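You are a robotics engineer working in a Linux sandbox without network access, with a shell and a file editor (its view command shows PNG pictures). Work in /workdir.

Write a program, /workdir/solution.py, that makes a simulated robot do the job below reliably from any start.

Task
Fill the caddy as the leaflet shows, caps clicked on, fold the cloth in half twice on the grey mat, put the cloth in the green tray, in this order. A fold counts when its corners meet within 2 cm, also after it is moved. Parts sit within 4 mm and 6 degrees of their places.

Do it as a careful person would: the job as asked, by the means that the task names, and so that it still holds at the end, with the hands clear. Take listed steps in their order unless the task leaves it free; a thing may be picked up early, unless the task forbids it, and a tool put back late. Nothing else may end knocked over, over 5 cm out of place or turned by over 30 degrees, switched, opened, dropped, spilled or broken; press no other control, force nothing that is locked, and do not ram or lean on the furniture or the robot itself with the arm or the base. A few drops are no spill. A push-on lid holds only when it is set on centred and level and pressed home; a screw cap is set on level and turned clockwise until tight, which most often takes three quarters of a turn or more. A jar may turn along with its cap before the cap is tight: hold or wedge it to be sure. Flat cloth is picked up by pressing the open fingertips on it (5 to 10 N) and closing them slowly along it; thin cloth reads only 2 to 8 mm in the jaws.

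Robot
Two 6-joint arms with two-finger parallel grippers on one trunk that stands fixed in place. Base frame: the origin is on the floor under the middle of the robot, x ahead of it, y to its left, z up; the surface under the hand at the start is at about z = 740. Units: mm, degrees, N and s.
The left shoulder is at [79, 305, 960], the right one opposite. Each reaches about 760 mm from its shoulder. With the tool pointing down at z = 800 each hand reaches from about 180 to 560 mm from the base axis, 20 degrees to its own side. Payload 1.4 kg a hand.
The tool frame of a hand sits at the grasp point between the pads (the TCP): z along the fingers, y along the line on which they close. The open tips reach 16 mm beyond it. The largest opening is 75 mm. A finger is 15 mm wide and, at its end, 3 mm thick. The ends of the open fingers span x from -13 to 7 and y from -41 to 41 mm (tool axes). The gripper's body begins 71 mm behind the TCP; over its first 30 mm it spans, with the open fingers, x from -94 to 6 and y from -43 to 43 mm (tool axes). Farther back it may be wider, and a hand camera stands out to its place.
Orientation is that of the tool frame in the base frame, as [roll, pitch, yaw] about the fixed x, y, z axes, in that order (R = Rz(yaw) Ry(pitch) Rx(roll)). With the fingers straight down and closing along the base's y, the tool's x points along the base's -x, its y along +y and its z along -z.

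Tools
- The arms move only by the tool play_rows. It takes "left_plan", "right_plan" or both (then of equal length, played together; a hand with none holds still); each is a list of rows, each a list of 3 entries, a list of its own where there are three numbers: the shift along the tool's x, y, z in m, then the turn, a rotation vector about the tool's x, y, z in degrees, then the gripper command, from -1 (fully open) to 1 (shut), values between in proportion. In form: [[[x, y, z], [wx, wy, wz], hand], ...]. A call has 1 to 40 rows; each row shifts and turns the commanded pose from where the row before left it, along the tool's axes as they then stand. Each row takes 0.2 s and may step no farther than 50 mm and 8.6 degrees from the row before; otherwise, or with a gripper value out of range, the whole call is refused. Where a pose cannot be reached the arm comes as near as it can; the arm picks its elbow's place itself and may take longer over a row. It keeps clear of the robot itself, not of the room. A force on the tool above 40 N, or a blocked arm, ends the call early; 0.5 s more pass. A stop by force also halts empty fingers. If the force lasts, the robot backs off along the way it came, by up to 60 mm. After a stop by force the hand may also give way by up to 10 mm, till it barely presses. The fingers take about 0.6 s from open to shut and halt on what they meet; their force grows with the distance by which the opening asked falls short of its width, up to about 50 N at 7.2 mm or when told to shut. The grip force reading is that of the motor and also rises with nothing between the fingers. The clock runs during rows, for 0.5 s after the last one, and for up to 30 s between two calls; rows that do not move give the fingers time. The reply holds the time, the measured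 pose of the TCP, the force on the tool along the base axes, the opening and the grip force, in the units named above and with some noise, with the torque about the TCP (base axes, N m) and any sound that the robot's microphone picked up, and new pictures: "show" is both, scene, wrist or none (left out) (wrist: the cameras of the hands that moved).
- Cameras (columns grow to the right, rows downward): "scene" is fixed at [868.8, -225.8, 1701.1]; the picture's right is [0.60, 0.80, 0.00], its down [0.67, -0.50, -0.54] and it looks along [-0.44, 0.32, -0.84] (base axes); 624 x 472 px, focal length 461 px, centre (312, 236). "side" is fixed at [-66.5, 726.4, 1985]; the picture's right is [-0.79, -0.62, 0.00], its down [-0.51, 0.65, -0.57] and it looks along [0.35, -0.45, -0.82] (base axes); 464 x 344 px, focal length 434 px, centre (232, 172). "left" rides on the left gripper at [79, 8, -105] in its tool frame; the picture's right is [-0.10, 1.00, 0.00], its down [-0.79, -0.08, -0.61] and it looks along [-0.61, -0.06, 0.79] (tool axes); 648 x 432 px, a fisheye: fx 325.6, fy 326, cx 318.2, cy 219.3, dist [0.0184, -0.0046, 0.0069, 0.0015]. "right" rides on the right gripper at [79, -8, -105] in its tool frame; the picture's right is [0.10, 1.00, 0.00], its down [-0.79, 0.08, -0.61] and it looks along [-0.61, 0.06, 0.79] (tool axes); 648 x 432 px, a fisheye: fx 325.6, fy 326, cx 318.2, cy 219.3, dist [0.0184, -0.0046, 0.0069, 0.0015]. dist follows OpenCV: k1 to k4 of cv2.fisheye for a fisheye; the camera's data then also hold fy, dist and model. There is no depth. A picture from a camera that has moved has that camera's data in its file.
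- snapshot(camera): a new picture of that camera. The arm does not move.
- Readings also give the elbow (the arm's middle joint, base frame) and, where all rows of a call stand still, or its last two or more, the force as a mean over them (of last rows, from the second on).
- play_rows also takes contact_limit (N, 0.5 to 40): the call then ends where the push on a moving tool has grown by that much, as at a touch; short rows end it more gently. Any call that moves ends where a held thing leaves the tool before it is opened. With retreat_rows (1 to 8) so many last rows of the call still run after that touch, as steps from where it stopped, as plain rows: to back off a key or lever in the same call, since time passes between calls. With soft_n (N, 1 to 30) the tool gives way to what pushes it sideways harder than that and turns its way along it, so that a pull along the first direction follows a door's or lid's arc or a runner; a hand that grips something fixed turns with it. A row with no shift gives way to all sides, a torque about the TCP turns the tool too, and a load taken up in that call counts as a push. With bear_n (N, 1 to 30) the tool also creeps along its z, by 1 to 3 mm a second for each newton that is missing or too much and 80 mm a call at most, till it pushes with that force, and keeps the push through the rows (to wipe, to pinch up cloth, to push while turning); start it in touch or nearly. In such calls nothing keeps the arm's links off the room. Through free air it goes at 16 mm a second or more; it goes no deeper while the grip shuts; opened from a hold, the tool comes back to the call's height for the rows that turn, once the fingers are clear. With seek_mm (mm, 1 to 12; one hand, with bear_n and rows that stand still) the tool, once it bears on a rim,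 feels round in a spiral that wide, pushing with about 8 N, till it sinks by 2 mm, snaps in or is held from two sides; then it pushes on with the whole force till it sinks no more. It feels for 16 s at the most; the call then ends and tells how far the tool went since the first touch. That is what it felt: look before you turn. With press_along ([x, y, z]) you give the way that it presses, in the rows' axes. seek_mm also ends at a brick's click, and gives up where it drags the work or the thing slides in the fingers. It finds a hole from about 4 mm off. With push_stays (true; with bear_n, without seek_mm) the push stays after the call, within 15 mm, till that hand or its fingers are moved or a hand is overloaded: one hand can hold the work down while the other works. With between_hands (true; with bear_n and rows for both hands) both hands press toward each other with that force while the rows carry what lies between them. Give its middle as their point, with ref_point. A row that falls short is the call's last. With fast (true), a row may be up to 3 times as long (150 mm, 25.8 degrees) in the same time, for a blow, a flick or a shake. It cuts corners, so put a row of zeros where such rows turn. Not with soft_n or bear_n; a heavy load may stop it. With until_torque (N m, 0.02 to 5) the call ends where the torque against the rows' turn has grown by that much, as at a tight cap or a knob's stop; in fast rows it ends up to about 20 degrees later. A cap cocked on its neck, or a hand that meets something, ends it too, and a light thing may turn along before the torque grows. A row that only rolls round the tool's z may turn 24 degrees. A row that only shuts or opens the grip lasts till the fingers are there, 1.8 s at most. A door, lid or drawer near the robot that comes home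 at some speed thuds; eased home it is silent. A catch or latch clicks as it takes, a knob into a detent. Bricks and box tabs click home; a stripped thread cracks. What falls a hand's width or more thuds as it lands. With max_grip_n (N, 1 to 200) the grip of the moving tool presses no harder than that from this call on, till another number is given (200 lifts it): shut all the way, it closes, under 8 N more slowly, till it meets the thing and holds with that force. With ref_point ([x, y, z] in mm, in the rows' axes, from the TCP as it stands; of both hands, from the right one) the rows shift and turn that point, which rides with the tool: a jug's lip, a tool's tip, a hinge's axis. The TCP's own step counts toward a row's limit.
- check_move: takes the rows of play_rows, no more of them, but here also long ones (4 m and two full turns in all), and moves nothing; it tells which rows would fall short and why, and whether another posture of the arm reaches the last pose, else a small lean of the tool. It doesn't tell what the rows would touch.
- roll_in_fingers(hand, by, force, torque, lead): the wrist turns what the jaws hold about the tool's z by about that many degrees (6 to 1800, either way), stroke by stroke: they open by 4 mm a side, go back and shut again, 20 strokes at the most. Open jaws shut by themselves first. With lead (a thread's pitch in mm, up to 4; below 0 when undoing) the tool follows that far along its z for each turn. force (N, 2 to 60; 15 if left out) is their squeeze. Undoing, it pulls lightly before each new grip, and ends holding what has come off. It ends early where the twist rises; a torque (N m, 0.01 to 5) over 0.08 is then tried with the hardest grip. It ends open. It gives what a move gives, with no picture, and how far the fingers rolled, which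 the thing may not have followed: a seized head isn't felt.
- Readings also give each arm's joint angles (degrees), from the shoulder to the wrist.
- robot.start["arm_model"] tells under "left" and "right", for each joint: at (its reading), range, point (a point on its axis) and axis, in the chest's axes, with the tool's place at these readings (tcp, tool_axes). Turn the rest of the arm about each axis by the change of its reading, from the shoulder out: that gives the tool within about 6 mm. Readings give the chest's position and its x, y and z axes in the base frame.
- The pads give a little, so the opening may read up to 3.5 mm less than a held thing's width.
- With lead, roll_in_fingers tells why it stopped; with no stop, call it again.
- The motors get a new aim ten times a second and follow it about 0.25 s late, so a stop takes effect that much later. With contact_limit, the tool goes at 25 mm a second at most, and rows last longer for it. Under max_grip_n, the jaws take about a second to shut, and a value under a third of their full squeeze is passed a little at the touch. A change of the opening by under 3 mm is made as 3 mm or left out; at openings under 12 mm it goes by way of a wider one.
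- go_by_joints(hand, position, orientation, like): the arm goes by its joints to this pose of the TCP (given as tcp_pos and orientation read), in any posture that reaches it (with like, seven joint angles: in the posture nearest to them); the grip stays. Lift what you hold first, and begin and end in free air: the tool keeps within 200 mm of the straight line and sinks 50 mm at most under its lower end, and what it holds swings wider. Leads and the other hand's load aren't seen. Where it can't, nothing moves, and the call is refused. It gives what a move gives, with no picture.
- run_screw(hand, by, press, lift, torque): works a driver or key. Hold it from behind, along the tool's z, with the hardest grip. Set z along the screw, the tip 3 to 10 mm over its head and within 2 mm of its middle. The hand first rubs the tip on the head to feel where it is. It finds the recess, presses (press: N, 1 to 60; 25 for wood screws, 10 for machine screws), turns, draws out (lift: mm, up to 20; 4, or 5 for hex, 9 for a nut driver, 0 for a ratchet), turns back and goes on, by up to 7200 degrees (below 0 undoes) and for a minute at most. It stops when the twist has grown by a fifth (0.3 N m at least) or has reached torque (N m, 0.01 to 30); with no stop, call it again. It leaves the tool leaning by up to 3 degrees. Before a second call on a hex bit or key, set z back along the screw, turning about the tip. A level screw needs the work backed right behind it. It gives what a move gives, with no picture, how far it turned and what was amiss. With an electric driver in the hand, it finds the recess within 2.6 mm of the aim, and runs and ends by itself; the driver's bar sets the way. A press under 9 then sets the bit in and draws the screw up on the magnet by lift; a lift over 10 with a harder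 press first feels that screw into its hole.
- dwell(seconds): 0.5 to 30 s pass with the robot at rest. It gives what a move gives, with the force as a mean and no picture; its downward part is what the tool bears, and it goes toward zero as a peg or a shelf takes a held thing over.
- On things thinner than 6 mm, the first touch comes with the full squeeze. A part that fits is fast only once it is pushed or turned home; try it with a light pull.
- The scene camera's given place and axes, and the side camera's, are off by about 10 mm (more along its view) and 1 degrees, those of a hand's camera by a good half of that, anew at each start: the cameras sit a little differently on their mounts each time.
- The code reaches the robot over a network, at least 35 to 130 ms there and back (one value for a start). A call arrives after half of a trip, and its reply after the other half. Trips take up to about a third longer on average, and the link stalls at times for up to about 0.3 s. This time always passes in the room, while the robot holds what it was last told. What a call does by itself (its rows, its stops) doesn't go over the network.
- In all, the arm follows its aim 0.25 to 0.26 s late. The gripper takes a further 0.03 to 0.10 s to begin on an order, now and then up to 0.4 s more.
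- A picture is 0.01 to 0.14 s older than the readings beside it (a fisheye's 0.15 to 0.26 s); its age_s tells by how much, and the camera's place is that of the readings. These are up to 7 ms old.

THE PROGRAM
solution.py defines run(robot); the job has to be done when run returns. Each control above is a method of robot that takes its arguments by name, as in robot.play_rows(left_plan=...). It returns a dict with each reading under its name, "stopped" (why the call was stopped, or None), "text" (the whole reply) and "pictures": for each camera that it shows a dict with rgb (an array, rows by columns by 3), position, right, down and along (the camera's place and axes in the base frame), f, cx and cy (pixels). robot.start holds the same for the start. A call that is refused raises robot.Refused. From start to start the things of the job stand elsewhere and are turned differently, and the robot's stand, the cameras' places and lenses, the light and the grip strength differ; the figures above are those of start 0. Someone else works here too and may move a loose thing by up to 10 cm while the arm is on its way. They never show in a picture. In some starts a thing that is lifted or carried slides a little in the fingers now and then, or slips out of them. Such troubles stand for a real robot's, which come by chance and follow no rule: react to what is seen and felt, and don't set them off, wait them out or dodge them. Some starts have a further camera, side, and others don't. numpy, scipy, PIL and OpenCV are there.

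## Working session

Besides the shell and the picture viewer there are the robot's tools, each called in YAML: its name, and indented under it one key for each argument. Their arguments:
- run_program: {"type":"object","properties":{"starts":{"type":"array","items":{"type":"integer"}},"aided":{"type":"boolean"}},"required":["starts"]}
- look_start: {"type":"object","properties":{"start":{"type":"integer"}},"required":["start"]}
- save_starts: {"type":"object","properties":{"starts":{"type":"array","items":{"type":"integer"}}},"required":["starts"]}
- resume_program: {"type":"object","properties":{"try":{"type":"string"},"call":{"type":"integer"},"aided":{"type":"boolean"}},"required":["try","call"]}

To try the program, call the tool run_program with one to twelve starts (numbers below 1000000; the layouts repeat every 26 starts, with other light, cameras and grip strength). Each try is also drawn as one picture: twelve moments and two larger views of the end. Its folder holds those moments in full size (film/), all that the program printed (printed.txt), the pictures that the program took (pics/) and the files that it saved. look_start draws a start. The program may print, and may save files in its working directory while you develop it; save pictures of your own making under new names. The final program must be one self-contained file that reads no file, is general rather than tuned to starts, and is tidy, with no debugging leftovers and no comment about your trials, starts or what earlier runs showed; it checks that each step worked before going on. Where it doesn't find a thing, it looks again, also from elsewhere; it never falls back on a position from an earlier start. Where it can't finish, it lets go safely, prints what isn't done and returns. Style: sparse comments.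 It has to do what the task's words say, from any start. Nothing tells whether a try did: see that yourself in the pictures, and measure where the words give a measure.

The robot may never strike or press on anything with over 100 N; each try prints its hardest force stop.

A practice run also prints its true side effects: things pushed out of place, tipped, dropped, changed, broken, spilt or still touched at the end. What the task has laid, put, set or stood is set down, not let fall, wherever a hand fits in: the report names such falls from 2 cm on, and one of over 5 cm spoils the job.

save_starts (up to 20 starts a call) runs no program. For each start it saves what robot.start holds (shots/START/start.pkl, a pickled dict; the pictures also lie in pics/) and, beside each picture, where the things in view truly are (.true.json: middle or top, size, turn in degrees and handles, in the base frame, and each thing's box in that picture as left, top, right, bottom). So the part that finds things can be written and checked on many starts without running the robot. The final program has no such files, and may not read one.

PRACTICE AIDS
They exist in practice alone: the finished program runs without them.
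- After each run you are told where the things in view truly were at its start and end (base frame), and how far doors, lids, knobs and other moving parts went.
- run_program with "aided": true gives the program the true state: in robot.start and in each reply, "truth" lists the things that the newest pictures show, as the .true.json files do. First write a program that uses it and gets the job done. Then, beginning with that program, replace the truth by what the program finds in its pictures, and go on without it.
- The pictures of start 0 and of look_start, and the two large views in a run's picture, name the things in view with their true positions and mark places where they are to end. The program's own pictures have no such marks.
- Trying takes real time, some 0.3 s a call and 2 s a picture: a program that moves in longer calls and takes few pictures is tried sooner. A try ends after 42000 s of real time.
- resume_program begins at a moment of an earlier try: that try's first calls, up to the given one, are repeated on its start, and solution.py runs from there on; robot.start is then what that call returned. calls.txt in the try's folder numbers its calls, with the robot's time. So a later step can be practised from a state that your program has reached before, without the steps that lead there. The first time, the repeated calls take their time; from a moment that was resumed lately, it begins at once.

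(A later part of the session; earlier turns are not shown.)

View /workdir/tmp/a.png

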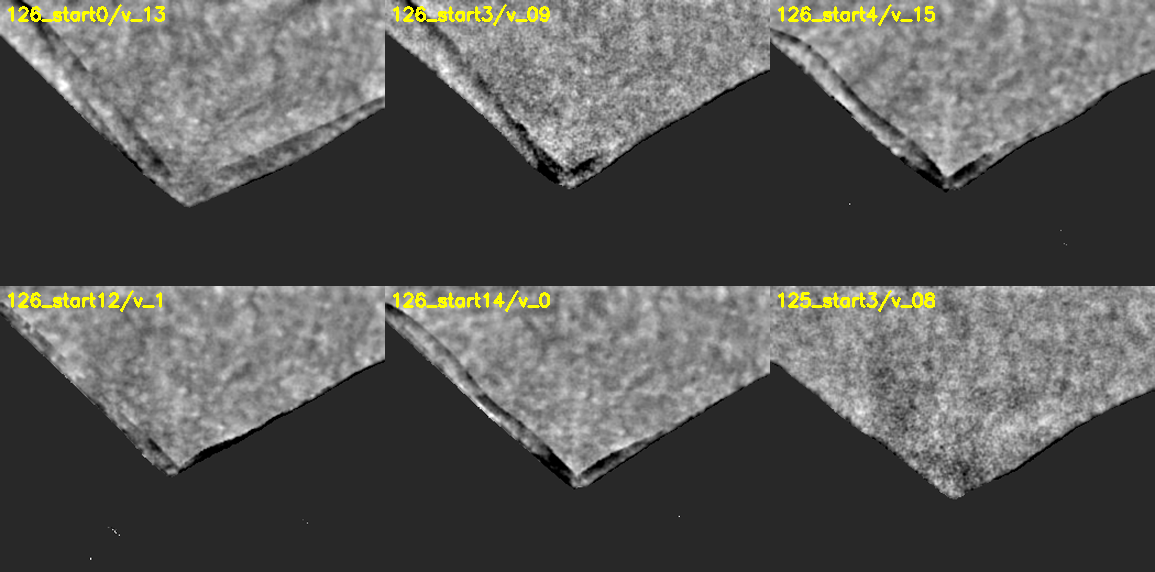

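```bash
cd /workdir && ls && wc -l src/*.py dev/*.py
```

```text
build.py
cal5.py
camlib.py
cm.sh
cs.sh
ctl.py
ctl2.py
ctl3.py
cv.sh
cx.py
cz.sh
dev
ed.py
exp1.py
exp2.py
exp3.py
fit1.py
fit2.py
layouts.py
lib.py
mock.py
mont.py
off.py
ortho.py
pics
reach.sh
runs
sfm.py
shots
show.py
sm.sh
solution.py
src
start0
t1.py
t10.py
t11.py
t12.py
t13.py
t14.py
t15.py
t16.py
t17.py
t2.py
t20.py
t21.py
t22.py
t23.py
t24.py
t25.py
t26.py
t27.py
t28.py
t3.py
t30.py
t31.py
t32.py
t33.py
t34.py
t4.py
t40.py
t5.py
t6.py
t7.py
t8.py
t9.py
tmp
tp.py
tp2.py
tp3.py
tp4.py
tp5.py
tp6.py
tr.py
tz.py
var.sh
   116 src/a_kin.py
   109 src/b_shapes.py
   130 src/c_arm.py
   178 src/d_view.py
   155 src/e_calib.py
   239 src/f_things.py
   142 src/g_motion.py
   105 src/h_survey.py
   192 src/i_plan.py
   291 src/j_hands.py
   150 src/k_caddy.py
   143 src/l_pinch.py
   246 src/m_cloth.py
    39 src/n_run.py
    12 dev/cd1.py
    20 dev/cd2.py
    37 dev/cdbg.py
    20 dev/cgo.py
    68 dev/cl.py
    25 dev/cl1.py
    16 dev/cl10.py
    10 dev/cl11.py
    23 dev/cl12.py
    36 dev/cl13.py
    22 dev/cl14.py
    26 dev/cl2.py
    36 dev/cl3.py
    30 dev/cl4.py
    23 dev/cl5.py
    16 dev/cl6.py
    39 dev/cl7.py
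    20 dev/cl8.py
    15 dev/cl9.py
    72 dev/cm.py
    40 dev/ctl1.py
    25 dev/dbg.py
    30 dev/f2.py
     9 dev/go.py
    29 dev/ls.py
    14 dev/ph.py
    23 dev/probe.py
    25 dev/pw.py
    56 dev/rec.py
    21 dev/sc.py
    18 dev/sl.py
    18 dev/st1.py
    27 dev/st2.py
    18 dev/st3.py
    26 dev/st4.py
     5 dev/surv.py
    44 dev/survey1.py
  3229 total
```

```bash
cd /workdir && cp src/l_pinch.py dev/old8_pinch.txt && cp src/m_cloth.py dev/old8_cloth.txt && cat dev/old7_pinch.txt
```

```text
TIP = np.array([.75, 0, 16])
LEANS = range(-30, 61, 3)
HELD = .7
THICK = {1: 1.5, 2: 2.2}


def fingertip(R):
    """The lowest point of the shut fingers, in the tool's axes."""
    return TIP + np.multiply.outer(np.clip(R[..., 2, 0] / .1, -1, 1), [-6.25, 0, 0])


def slant(tool):
    return float(np.degrees(np.arccos(-tool.R[2, 2])))


def level(spot, z=MAT):
    return np.r_[spot[:2], z]


def cloth_corner(views, rough, one, other, z, radius=40.):
    """Where the cloth's edges that face the two directions meet near a spot; None if that is out of sight."""
    grid = Map(rough[0] - 2 * radius, rough[0] + 2 * radius, rough[1] - 2 * radius, rough[1] + 2 * radius, 1.)
    layers = tint(grid.layers(views, z), 'cloth')
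    blue = cv2.morphologyEx(np.uint8(cv2.GaussianBlur(np.float32(consensus(layers)), (0, 0), .8) > .5), cv2.MORPH_OPEN, np.ones((3, 3), np.uint8))
    _, labels, stats, _ = cv2.connectedComponentsWithStats(blue)
    if stats[1:, 4].max(initial=0) < 500:
        return None
    points = grid.spots(z)[labels == 1 + stats[1:, 4].argmax()]
    tip = points[(points @ (one + other)).argmax()]
    near = points[norm(points - tip) < 20] - tip
    corner = tip + one * np.percentile(near @ one, 99.5) + other * np.percentile(near @ other, 99.5)
    unseen = np.isnan(layers).all(0)[norm(grid.xy - corner[:2]) < 5]
    return None if unseen.any() or norm((corner - rough)[:2]) > radius else level(corner)


def blueness(view, spots):
    """The share of the spots in sight that have the cloth's colour."""
    seen = view.sees(spots)
    return float(np.sum(tint(sample(view.colour, view.pixels(spots)), 'cloth') * seen) / max(seen.sum(), 1))


class Pincher(Filler):
    """Picks up, carries and smooths cloth."""

    def tip(self, arm):
        return (arm.tool() * Pose(TIP)).p

    def ground(self, spot):
        return MAT if np.abs(self.mat.inv().carry(spot[None])[0, :2]).max() < MAT_HALF + 4 else TABLE

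    def posture(self, arm, spot, way, facing, leans=LEANS, pitch=0., width=40., also=(), twists=(0,), apart=True, skip=()):
        """A pose that brings the fingertips to a spot, closing along the way, tilted and twisted as little as reach and room allow.

        The same axes must also serve at the given shifts from the spot."""
        leaned, pitched, twisted = np.array(list(product(leans, range(-39, 64, 3), twists)), float).T
        R = turn(np.outer(twisted, UP)) @ turn(np.outer(-leaned, np.cross(UP, way))) @ aim(bearing(way) + 90 * facing, pitched)
        tools = Pose(spot - R @ TIP + 6.25 * np.abs(R[:, 2, :1]) * UP, R)
        cost = leaned ** 2 + .4 * (pitched - pitch) ** 2 + .5 * twisted ** 2 + (twisted / 6.5) ** 4
        joints = [arm.joints(tools.shifted(shift)) for shift in [0 * UP, *also]]
        good = np.nonzero(np.all([slack(q) >= 4 for q in joints], 0))[0]
        good = good[np.argsort(cost[good])][:800]
        for q in joints * bool(len(good)):
            balls = arm.balls(q[good], width)
            height = np.where(balls[..., 3] > 0, balls[..., 2] - balls[..., 3] - MAT - 15, np.inf).min(-1)
            room = np.minimum(gap(self.obstacles(arm, skip)[1:], balls, 15), height + 5)
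            if apart:
                room = np.minimum(room, gap(self.other(arm).solids(), balls, 55) - 40)
            cost[good] += np.where(room > 4, 3 * (15 - room) ** 2, np.inf)
        if np.isinf(cost[good].min(initial=np.inf)):
            raise Stuck('the cloth is out of reach')
        return tools[good[cost[good].argmin()]]

    def carry(self, vias, step=15., width=None, free=True):
        """Takes each arm straight from pose to pose, all in step, while the fingers may open to a width."""
        paths, last = {arm: [] for arm in vias}, {arm: arm.tool() for arm in vias}
        for goals in zip(*vias.values()):
            n = int(max(max(norm(goal.p - last[arm].p) / step, norm(turn_of(last[arm].R.T @ goal.R)) / 5) for arm, goal in zip(vias, goals))) + 1
            for arm, goal in zip(vias, goals):
                path = arm.joints(last[arm].toward(goal, np.arange(n + 1) / n))
                paths[arm] += list((path if slack(path).min() > -3 else np.linspace(path[0], path[-1], n + 1))[1:])
                last[arm] = goal
        if width is None:
            self.follow({arm: np.array(path) for arm, path in paths.items()}, free)
        else:
            self.play({arm: arm.orders(path) for arm, path in paths.items()}, [arm.grip] + [jaw(opening) for opening in np.linspace(13, width, len(paths[arm]) - 1)])

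    def touch(self, arm, tool, force, point=None):
        """Lowers the fingertips to a pose and presses with them."""
        point = fingertip(tool.R) if point is None else point
        self.glide(arm, tool.shifted(12 * UP))
        self.settle(arm, tool.p + tool.R @ point + 10 * UP, point, 1.2)
        self.nudge(arm, -11 * UP, point, free=False)
        self.play({arm: np.linspace(arm.order, self.bearing_on(arm, force, point), 4)[1:]})

    def sideways(self, arm, shift):
        """The change of the motor orders that shifts the fingertips a little."""
        return np.r_[np.linalg.solve(arm.levers(fingertip(arm.tool().R))[:, :3], shift), 0, 0, 0]

    def astride(self, arm, edge, way, facing, depth, layers, out=6.):
        """The pose with one fingertip so far outside an edge, and the other so deep on the cloth."""
        outer, inner = self.ground(edge - out * way), self.ground(edge + depth * way) + THICK[layers]
        spot = level(edge + way * (depth - out) / 2, (outer + inner) / 2)
        return self.posture(arm, spot, way, facing, [np.degrees((inner - outer) / (depth + out))], width=depth + out, also=[40 * UP, way * (depth + out) / 2])

    def rise(self, arm, height=35.):
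        goal = arm.tool().shifted(height * UP)
        for _ in range(3):
            with suppress(Slipped):
                return self.glide(arm, goal)

    def hover(self, arm, tool, width):
        self.grip([arm], width, 4, max_grip_n=200)
        self.travel(arm, arm.joints(tool.shifted(40 * UP)))

    def pat(self, arm, spot, force=3.5):
        tool = self.posture(arm, spot, np.cross(unit(level(spot - SHOULDER[arm.side], 0)), UP), 1, range(-30, 31, 6), width=0,
                            also=[40 * UP], twists=range(-90, 91, 30))
        self.hover(arm, tool, 0)
        self.touch(arm, tool, -force * UP)
        self.relax(arm)
        self.rise(arm)

    def scoop(self, arm, tool, way, layers):
        """The inner finger holds the cloth down while the outer one sweeps the edge up against it; tells whether that caught it.

        The hand's lean keeps the outer finger on the ground, also up the mat's edge."""
        self.touch(arm, tool, 2 * way - 8 * UP if layers == 1 else K('side', 1.5) * way - K('f2', 3.5) * UP)
        self.fingers(arm, way)  # dev
        widths, tool = np.r_[np.linspace(arm.opening, 13, int(arm.opening / 5)), 0, 0, 0], arm.tool()
        pin = self.tip(arm) + way * arm.opening / 2
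        drops = [self.ground(pin) + THICK[layers] - self.ground(pin - (width - 6 * (width < widths[0])) * way) for width in widths]
        leans = np.degrees(drops / np.maximum(widths, 16) - drops[0] / widths[0]).clip(max=90 * (layers > 1))
        tools = Pose(pin - np.outer(widths / 2, way), turn(np.outer(leans, np.cross(way, UP))) @ tool.R) * Pose(-TIP)
        changes = arm.joints(tools) - arm.joints(tool)
        if not np.isfinite(changes).all():
            changes = np.outer((widths[0] - widths) / 2, self.sideways(arm, way))
        with suppress(Slipped):
            self.play({arm: arm.order + changes[1:]}, [arm.grip] + [jaw(width) for width in widths[1:-1]])
        self.fingers(arm, way)  # dev
        arm.grasp = self.tip(arm)
        with suppress(Slipped):
            self.relax(arm)
        return arm.opening > HELD

    def straddle(self, arm, tool):
        """Both fingers slide over the ground and gather what lies between them; tells whether they hold it."""
        self.touch(arm, tool, -7 * UP)
        self.play({arm: np.linspace(arm.order, self.bearing_on(arm, -K('f4', 3.5) * UP, fingertip(tool.R)), 3)[1:]})
        self.fingers(arm, tool.R[:, 1])  # dev
        widths = np.r_[np.linspace(arm.opening, 13, int(arm.opening / 6))[1:], 0, 0]
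        with suppress(Slipped):
            self.play({arm: [arm.order] * len(widths)}, [jaw(width) for width in widths])
        self.fingers(arm, tool.R[:, 1])  # dev
        with suppress(Slipped):
            self.relax(arm)
        return arm.opening > HELD
```

```bash
cd /workdir && cat dev/old7_cloth.txt
```

```text
SIDE = 308.
HAND = {'left': 1, 'right': -1}
PEEL = [(-178, 80, 50, 40), (-130, 98, 52, 5), (-66, 68, 46, -35), (-20, 20, 26, -45)]
DRAPE = [(240, 250), (220, 195), (165, 140), (105, 92), (45, 45), (0, 7)]


class Folder(Pincher):
    """Folds the cloth and puts it into the tray."""

    def near_corners(self):
        """The left and the right corner of the edge that faces the robot."""
        views, (x, y, _) = [], self.mat.p
        for arm in self.arms * 3:
            views += self.tour(arm, self.on_mat(-80, 60 * HAND[arm.side]), 4)
            with suppress(Stuck):
                outline, cut = cloth_outline(views, Map(x - 260, x + 300, y - 320, y + 320, 2), MAT + 2)
                corners = corners_of(outline)
                left, right = map(level, np.roll(corners, -np.argmax(corners @ [-1, 1]), 0)[:2])
                if not cut.any() and abs(norm(left - right) - SIDE) < 25:
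                    self.park(arm)
                    return {self.left: left, self.right: right}
        raise Stuck('the cloth was not found lying open')

    def holding(self, arm, spot, way, pitch=0., also=()):
        """The pose that brings the held cloth to a spot."""
        return self.posture(arm, spot, way, arm.facing, range(-60, 61, 3), pitch, 10, also, range(-40, 41, 10), apart=False)

    def pick(self, arm, corner, edges, depth, layers, facings):
        """Looks at a corner, whose edges face two ways, and scoops it up; returns its place and whether it is held."""
        def place():
            options = []
            for twist, facing in product(range(-40, 41, 8), facings):
                with suppress(Stuck):
                    way = rot(2, twist) @ -unit(sum(edges))
                    tool = self.astride(arm, corner, way, facing, depth, layers)
                    options.append((slant(tool) ** 2 + .7 * (layers * twist) ** 2 + 500 * (facing != facings[0]), facing, tool, way))
            if not options:
                raise Stuck('the cloth is out of reach')
            _, arm.facing, tool, way = min(options, key=lambda option: option[0])
            return tool, way

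        for aside in (0, 30, 0, -30, 0):
            tool = place()[0]
            with suppress(Stuck):
                self.hover(arm, tool.shifted(abs(aside) * UP - aside * level(tool.R[:, 0], 0)), depth + 6)
            view = self.look(arm)
            seen = cloth_corner([view], corner, *edges, self.ground(corner) + 2 * layers - 1, 60)
            self.tell('end ' + arm.side, seen, view)  # dev
            if seen is not None:
                miss = seen - corner
                corner = seen if layers == 1 else corner + miss * min(.4, 4 / max(norm(miss), 1))
                if not aside and (layers > 1 or norm(miss) < 15):
                    break
        facings = [arm.facing]
        tool, way = place()
        return corner, way, self.scoop(arm, tool, way, layers)

    def unroll(self, hinges, depth, layers):
        """Sets the held pleats down, each at a spot and facing a way; the front finger lets go, and the rear one combs and presses them flat."""
        low, wide, comb = 5 + 2 * layers, depth + 8, depth - K('comb', 12)
        tools = {arm: self.holding(arm, spot + low * UP, way, also=[(comb + wide / 2) * way]) for arm, (spot, way) in hinges.items()}

        def poses(*vias):
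            return {arm: [tools[arm].shifted(on * way + up * UP + np.copysign(wide / 2, tools[arm].R[:, 1] @ way) * tools[arm].R[:, 1]) for on, up in vias]
                    for arm, (_, way) in hinges.items()}

        self.carry({arm: [tool] for arm, tool in tools.items()}, free=False)
        for arm, tool in tools.items():
            self.settle(arm, (tool * Pose(TIP)).p, TIP, 1.5, 2)
        self.tell('laid%.0f' % slant(tool))  # dev
        self.carry(poses((0, 0)), 6, wide)
        self.carry(poses((comb, 1)), 6)
        self.tell('combed', None, self.look(arm))  # dev
        self.carry(poses((comb, 1 - low)), 4, free=False)
        self.play({arm: np.linspace(arm.order, self.bearing_on(arm, -3 * UP, TIP), 4)[1:] for arm in hinges})
        self.carry(poses((comb, 12), (comb, 38)), 12, free=False)

    def take_corners(self, corners):
        """Each hand takes a near corner and they pull the edge between them taut; returns how far ahead and left of its corner each grips."""
        axes = rot(2, bearing(corners[self.left] - corners[self.right]) - 90)
        (ahead, left, _), insets = axes.T, {}
        for more in (0, 4, 12, 12, 24):
            for arm in [arm for arm in self.arms if arm not in insets]:
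                hand = HAND[arm.side]
                corners[arm], _, held = self.pick(arm, corners[arm], (-ahead, hand * left), K('h', 30) - 2 * hand + more, 1, (-hand, hand))
                if held:
                    insets[arm] = level(arm.grasp - corners[arm], 0) @ axes
                else:
                    self.rise(arm)
            if len(insets) == 2:
                down = {arm: arm.tool() for arm in self.arms}
                with suppress(Slipped):
                    self.carry({arm: [down[arm].shifted(30 * UP + HAND[arm.side] * left * shift) for shift in (0, 12)] for arm in self.arms}, free=False)
                log('   insets', *[v[:2].round() for v in insets.values()], 'span %.0f' % ((self.tip(self.left) - self.tip(self.right)) @ left))  # dev
                insets = {arm: inset for arm, inset in insets.items() if arm.opening > HELD}
                if len(insets) == 2:
                    return insets
                self.carry({arm: [down[arm].shifted((3 if arm in insets else 30) * UP)] for arm in self.arms})
        raise Stuck('a corner of the cloth could not be picked up')

    def site(self):
        """Where the cloth's far edge is to lie, and the arm that then best reaches both its ends."""
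        options = []
        for arm, x, y in product(self.arms, (20, 0, -20), (-8, 7, 22)):
            edge = self.mat * flat(x, y, 0)
            left, right = edge.carry(np.array([[0, SIDE / 2, 0], [0, -SIDE / 2, 0]]))
            tilt = lambda arm, spot, yaw, facing, *leans: slant(self.posture(arm, spot, edge.R @ heading(yaw), facing, *leans, width=60, twists=(-15, 0, 15)))
            with suppress(Stuck):
                tilts = np.array([tilt(self.left, left + 20 * heading(60), 45, -1), 1.4 * tilt(arm, left, -135, 1, [0]), tilt(arm, right, -45, 1), 2 * max(440 - edge.p[0], 0)])
                options.append((tilts @ tilts + .3 * ((x - 10) ** 2 + (y - 7) ** 2), edge, arm))
        return min(options, key=lambda option: option[0], default=(0, self.mat, self.left))[1:]

    def far_corners(self, corners, radius):
        left = unit(corners[self.left] - corners[self.right])
        for arm in self.arms:
            view = self.look(arm)
            seen = cloth_corner([view], corners[arm], np.cross(left, UP), HAND[arm.side] * left, MAT + 1, radius)
            self.tell('far ' + arm.side, seen, view)  # dev
            corners[arm] = corners[arm] if seen is None else seen
        log('  at', *(self.mat.inv().carry(np.array(list(corners.values())))[:, :2].round()))  # dev
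        return Pose(sum(corners.values()) / 2, rot(2, bearing(corners[self.left] - corners[self.right]) - 90))

    def fold_once(self):
        """Both hands take the near corners, draw the cloth to the near part of the mat and lay them on the far ones."""
        self.fixtures[0] = box(-2000, 2000, -2000, 2000, 0, TABLE + 22)
        goal, self.peeler = self.site()
        log('   site', (self.mat.inv() * goal).p[:2], self.peeler.side)  # dev
        insets = self.take_corners(self.near_corners())
        span = norm(self.tip(self.left) - self.tip(self.right))
        spot = lambda arm, edge, back, up: (edge * Pose([-back - insets[arm][0], HAND[arm.side] * span / 2 - K('bias', 3), up])).p
        way = lambda arm, edge, yaw: rot(2, HAND[arm.side] * yaw) @ edge.R[:, 0]
        move = lambda edge, *vias: self.carry({arm: [self.holding(arm, spot(arm, edge, back, up), way(arm, edge, yaw)) for back, up, yaw in vias] for arm in self.arms}, 12, free=False)
        goal = goal * flat(-5, 6, 0, 5)
        corners = {arm: (goal * Pose([20, HAND[arm.side] * SIDE / 2, 0])).p for arm in self.arms}
        move(goal, (50, 235, 0))
        miss = (goal.inv() * self.far_corners(corners, 70)).p
        move(goal * flat(-np.clip(miss[0], 10, 70), -np.clip(miss[1], -30, 30), 0), (50, 235, 0), (105, 165, 0))
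        move(self.far_corners(corners, 70), (135, 130, 10), (65, 62, 32))
        edge = self.far_corners(corners, 40)
        move(edge, (20, 22, 45))
        self.unroll({arm: (spot(arm, edge, K('short', 4), 0), way(arm, edge, 45)) for arm in self.arms}, max(map(norm, insets.values())), 1)
        for arm in self.arms:
            view = self.look(arm)
            seen = cloth_corner([view], corners[arm], edge.R[:, 0], HAND[arm.side] * edge.R[:, 1], MAT + 3, 60)
            self.tell('opened', None, view); log('    over', seen if seen is None else (seen - corners[arm]).round()[:2])  # dev
        self.ends = corners

    def fold_again(self):
        """One hand peels the left end over: first toward the crease, which flips the end, then out to the right corners."""
        arm, corner, target = self.peeler, self.ends[self.left], self.ends[self.right]
        across = unit(target - corner)
        ahead = np.cross(UP, across)
        self.park(self.other(arm))
        for depth in K('deep', (35, 46, 48)):
            corner, way, held = self.pick(arm, corner, (ahead, -across), depth, 2, [1])
            down = arm.tool()
            self.carry({arm: [down.shifted(22 * UP + 5 * way), self.holding(arm, level(arm.grasp + 42 * way, MAT + 38), way)]}, 12)
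            view = self.look(arm)
            self.tell('raised', None, view)  # dev
            if held and not self.left_behind(view, corner + 25 * way, way):
                break
            self.carry({arm: [down.shifted(22 * UP + 5 * way), down.shifted(2 * UP)]}, 8, free=False)
            self.carry({arm: [down.shifted(4 * UP - way * depth / 2)]}, 5, depth)
            self.rise(arm)
        else:
            raise Stuck('the two left corners could not be picked up')
        inset = level(arm.grasp - corner, 0)
        hinge = target + (inset @ ahead + K('hx', -1)) * ahead - (inset @ across - K('hy', 2)) * across
        log('   inset %.0f %.0f' % (inset @ ahead, inset @ across))  # dev
        self.carry({arm: [self.holding(arm, hinge + on * across - back * ahead + up * UP, rot(2, -yaw) @ across) for on, back, up, yaw in K('peel', PEEL)]}, K('step', 12))
        self.unroll({arm: (hinge, unit(across + ahead))}, norm(inset), 2)
        self.stack = target, (ahead, across)

    def left_behind(self, view, corner, inward):
        """Tells whether a picture still shows cloth where a corner lay."""
        spots = corner + np.concatenate([depth * rot(2, np.arange(-30, 31, 10)) @ unit(inward) for depth in (12, 15, 18)])
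        log('   blue %.2f' % blueness(view, spots), view.sees(spots).sum())  # dev
        return blueness(view, spots) > .5

    def shift_tray(self, goal):
        """The right hand slides the tray by its near wall."""
        arm = self.right
        for _ in range(3):
            self.park(self.left)
            inward = rot(2, (bearing(self.tray.pose.R[:, 0]) + 45) % 90 - 45)[:, 0]
            spot, shift = level(self.tray.pose.p - 99.5 * inward, TABLE + 14), level(goal - self.tray.pose.p, 0)
            if norm(shift) < 20:
                return
            tool = self.posture(arm, spot, inward, 1, also=[40 * UP, shift, shift + 40 * UP], twists=(0, 180), width=30, skip=[self.tray])
            self.grip([arm], 30, 4)
            self.travel(arm, arm.joints(tool * Pose(-35 * UP)))
            self.settle(arm, spot - 30 * tool.R[:, 2], TIP, 2)
            self.glide(arm, tool, 10)
            self.grip([arm], 0, 6, max_grip_n=10)
            log('   tray tilt %.0f' % slant(tool), self.tip(arm) - spot, arm.opening)  # dev
            with suppress(Slipped):
                self.glide(arm, tool.shifted(shift), 8, False)
            self.tray.pose = self.tray.pose.shifted(level(self.tip(arm) - spot, 0))
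            self.grip([arm], 30, 4)
            self.glide(arm, arm.tool() * Pose(-40 * UP))
            self.find(self.tray)
        raise Stuck('the tray could not be slid along')

    def trailing(self, spot, way, vias):
        """Poses, so far back and up from a spot, in which the right hand holds the corners along the slope of the pack behind them."""
        return [self.holding(self.right, spot - back * way + up * UP, np.cross(UP, way), pitch=min(10 + up / 3, 60)) for back, up in vias]

    def draping(self):
        """The way to the better of the tray's far corners, and the poses that lead there."""
        options = []
        for way in turn(np.outer([45, 135, 225, 315], UP)) @ self.tray.pose.R[:, 0]:
            with suppress(Stuck):
                poses = self.trailing(level(self.tray.pose.p + K('corner', 92) * way, TABLE + 4), way, K('drape', DRAPE))
                options.append((slant(poses[-1]) - 60 * way @ unit(self.tray.pose.p - SHOULDER['right']), way, poses))
        if not options:
            raise Stuck('the tray is out of reach')
        return min(options, key=lambda option: option[0])[1:]

    def stow(self):
        """The right hand lifts the pack by its four corners and trails it into the tray, which it first draws within reach."""
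        arm, (corner, edges) = self.right, self.stack
        out = unit(sum(edges))
        self.find(self.tray)
        home = self.tray.pose.p
        excess = norm((home - SHOULDER['right'])[:2]) - 510
        if excess > 75:
            self.shift_tray(home + [-excess, np.clip(self.on_mat(0, -325)[1] - home[1], -15, 15), 0])
        self.park(self.left)
        arm.facing = -1
        way, poses = self.draping()
        log('   drape way %.0f' % bearing(way), 'tilt %.0f' % slant(poses[-1]))  # dev
        grip = lambda spot: self.posture(arm, level(spot), np.cross(UP, out), -1, [0], 8, OPEN, [40 * UP], (0, -8, 8, -16, 16))
        for _ in range(3):
            self.hover(arm, grip(corner - 20 * out), OPEN)
            view = self.look(arm)
            outmost = cloth_corner([view], corner, *edges, MAT + 4)
            self.tell('stack', None, view); log('    union', outmost if outmost is None else (outmost - corner).round()[:2])  # dev
            outmost = corner if outmost is None else outmost
            held = self.straddle(arm, grip(outmost - np.clip((outmost - corner) @ out + K('deepest', 19), 21, 29) * out))
            down = arm.tool()
            self.carry({arm: [down.shifted(20 * UP), down.shifted(38 * UP - 10 * out + 30 * np.cross(UP, out))]})
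            view = self.look(arm)
            self.tell('lifted', None, view)  # dev
            if held and not self.left_behind(view, corner + 4 * out, -out):
                break
            self.carry({arm: [down.shifted(20 * UP), down.shifted(3 * UP)]})
            self.carry({arm: [arm.tool()] * 4}, 5, 45)
            self.rise(arm)
            self.pat(arm, corner - 20 * out + 5 * UP)
        else:
            raise Stuck('the four corners could not be picked up')
        if self.corners()[:, 2].min() < MAT + 12: raise Stuck('missed')  # dev
        self.carry({arm: self.trailing(level(self.tip(arm)), out, [(30, 125), (90, 210), (110, 250)])})
        self.carry({arm: poses[:1]})
        self.carry({arm: poses[1:]}, 12)
        self.turned = rot(2, bearing(way) - bearing(out))  # dev
        self.tell('down')  # dev
        self.carry({arm: [arm.tool()] * 4}, 5, K('wide4', 28))
        spot = level(self.tip(arm), TABLE + 4)
        self.carry({arm: self.trailing(spot, way, [(0, 22), (0, 57)])})
        self.tell('freed', None, self.look(arm))  # dev
        for back in K('pats', (6,)):
            self.pat(arm, spot - back * way + 6 * UP)
        self.tell('patted', None, self.look(arm))  # dev
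        if excess > 75:
            self.shift_tray(home)
```

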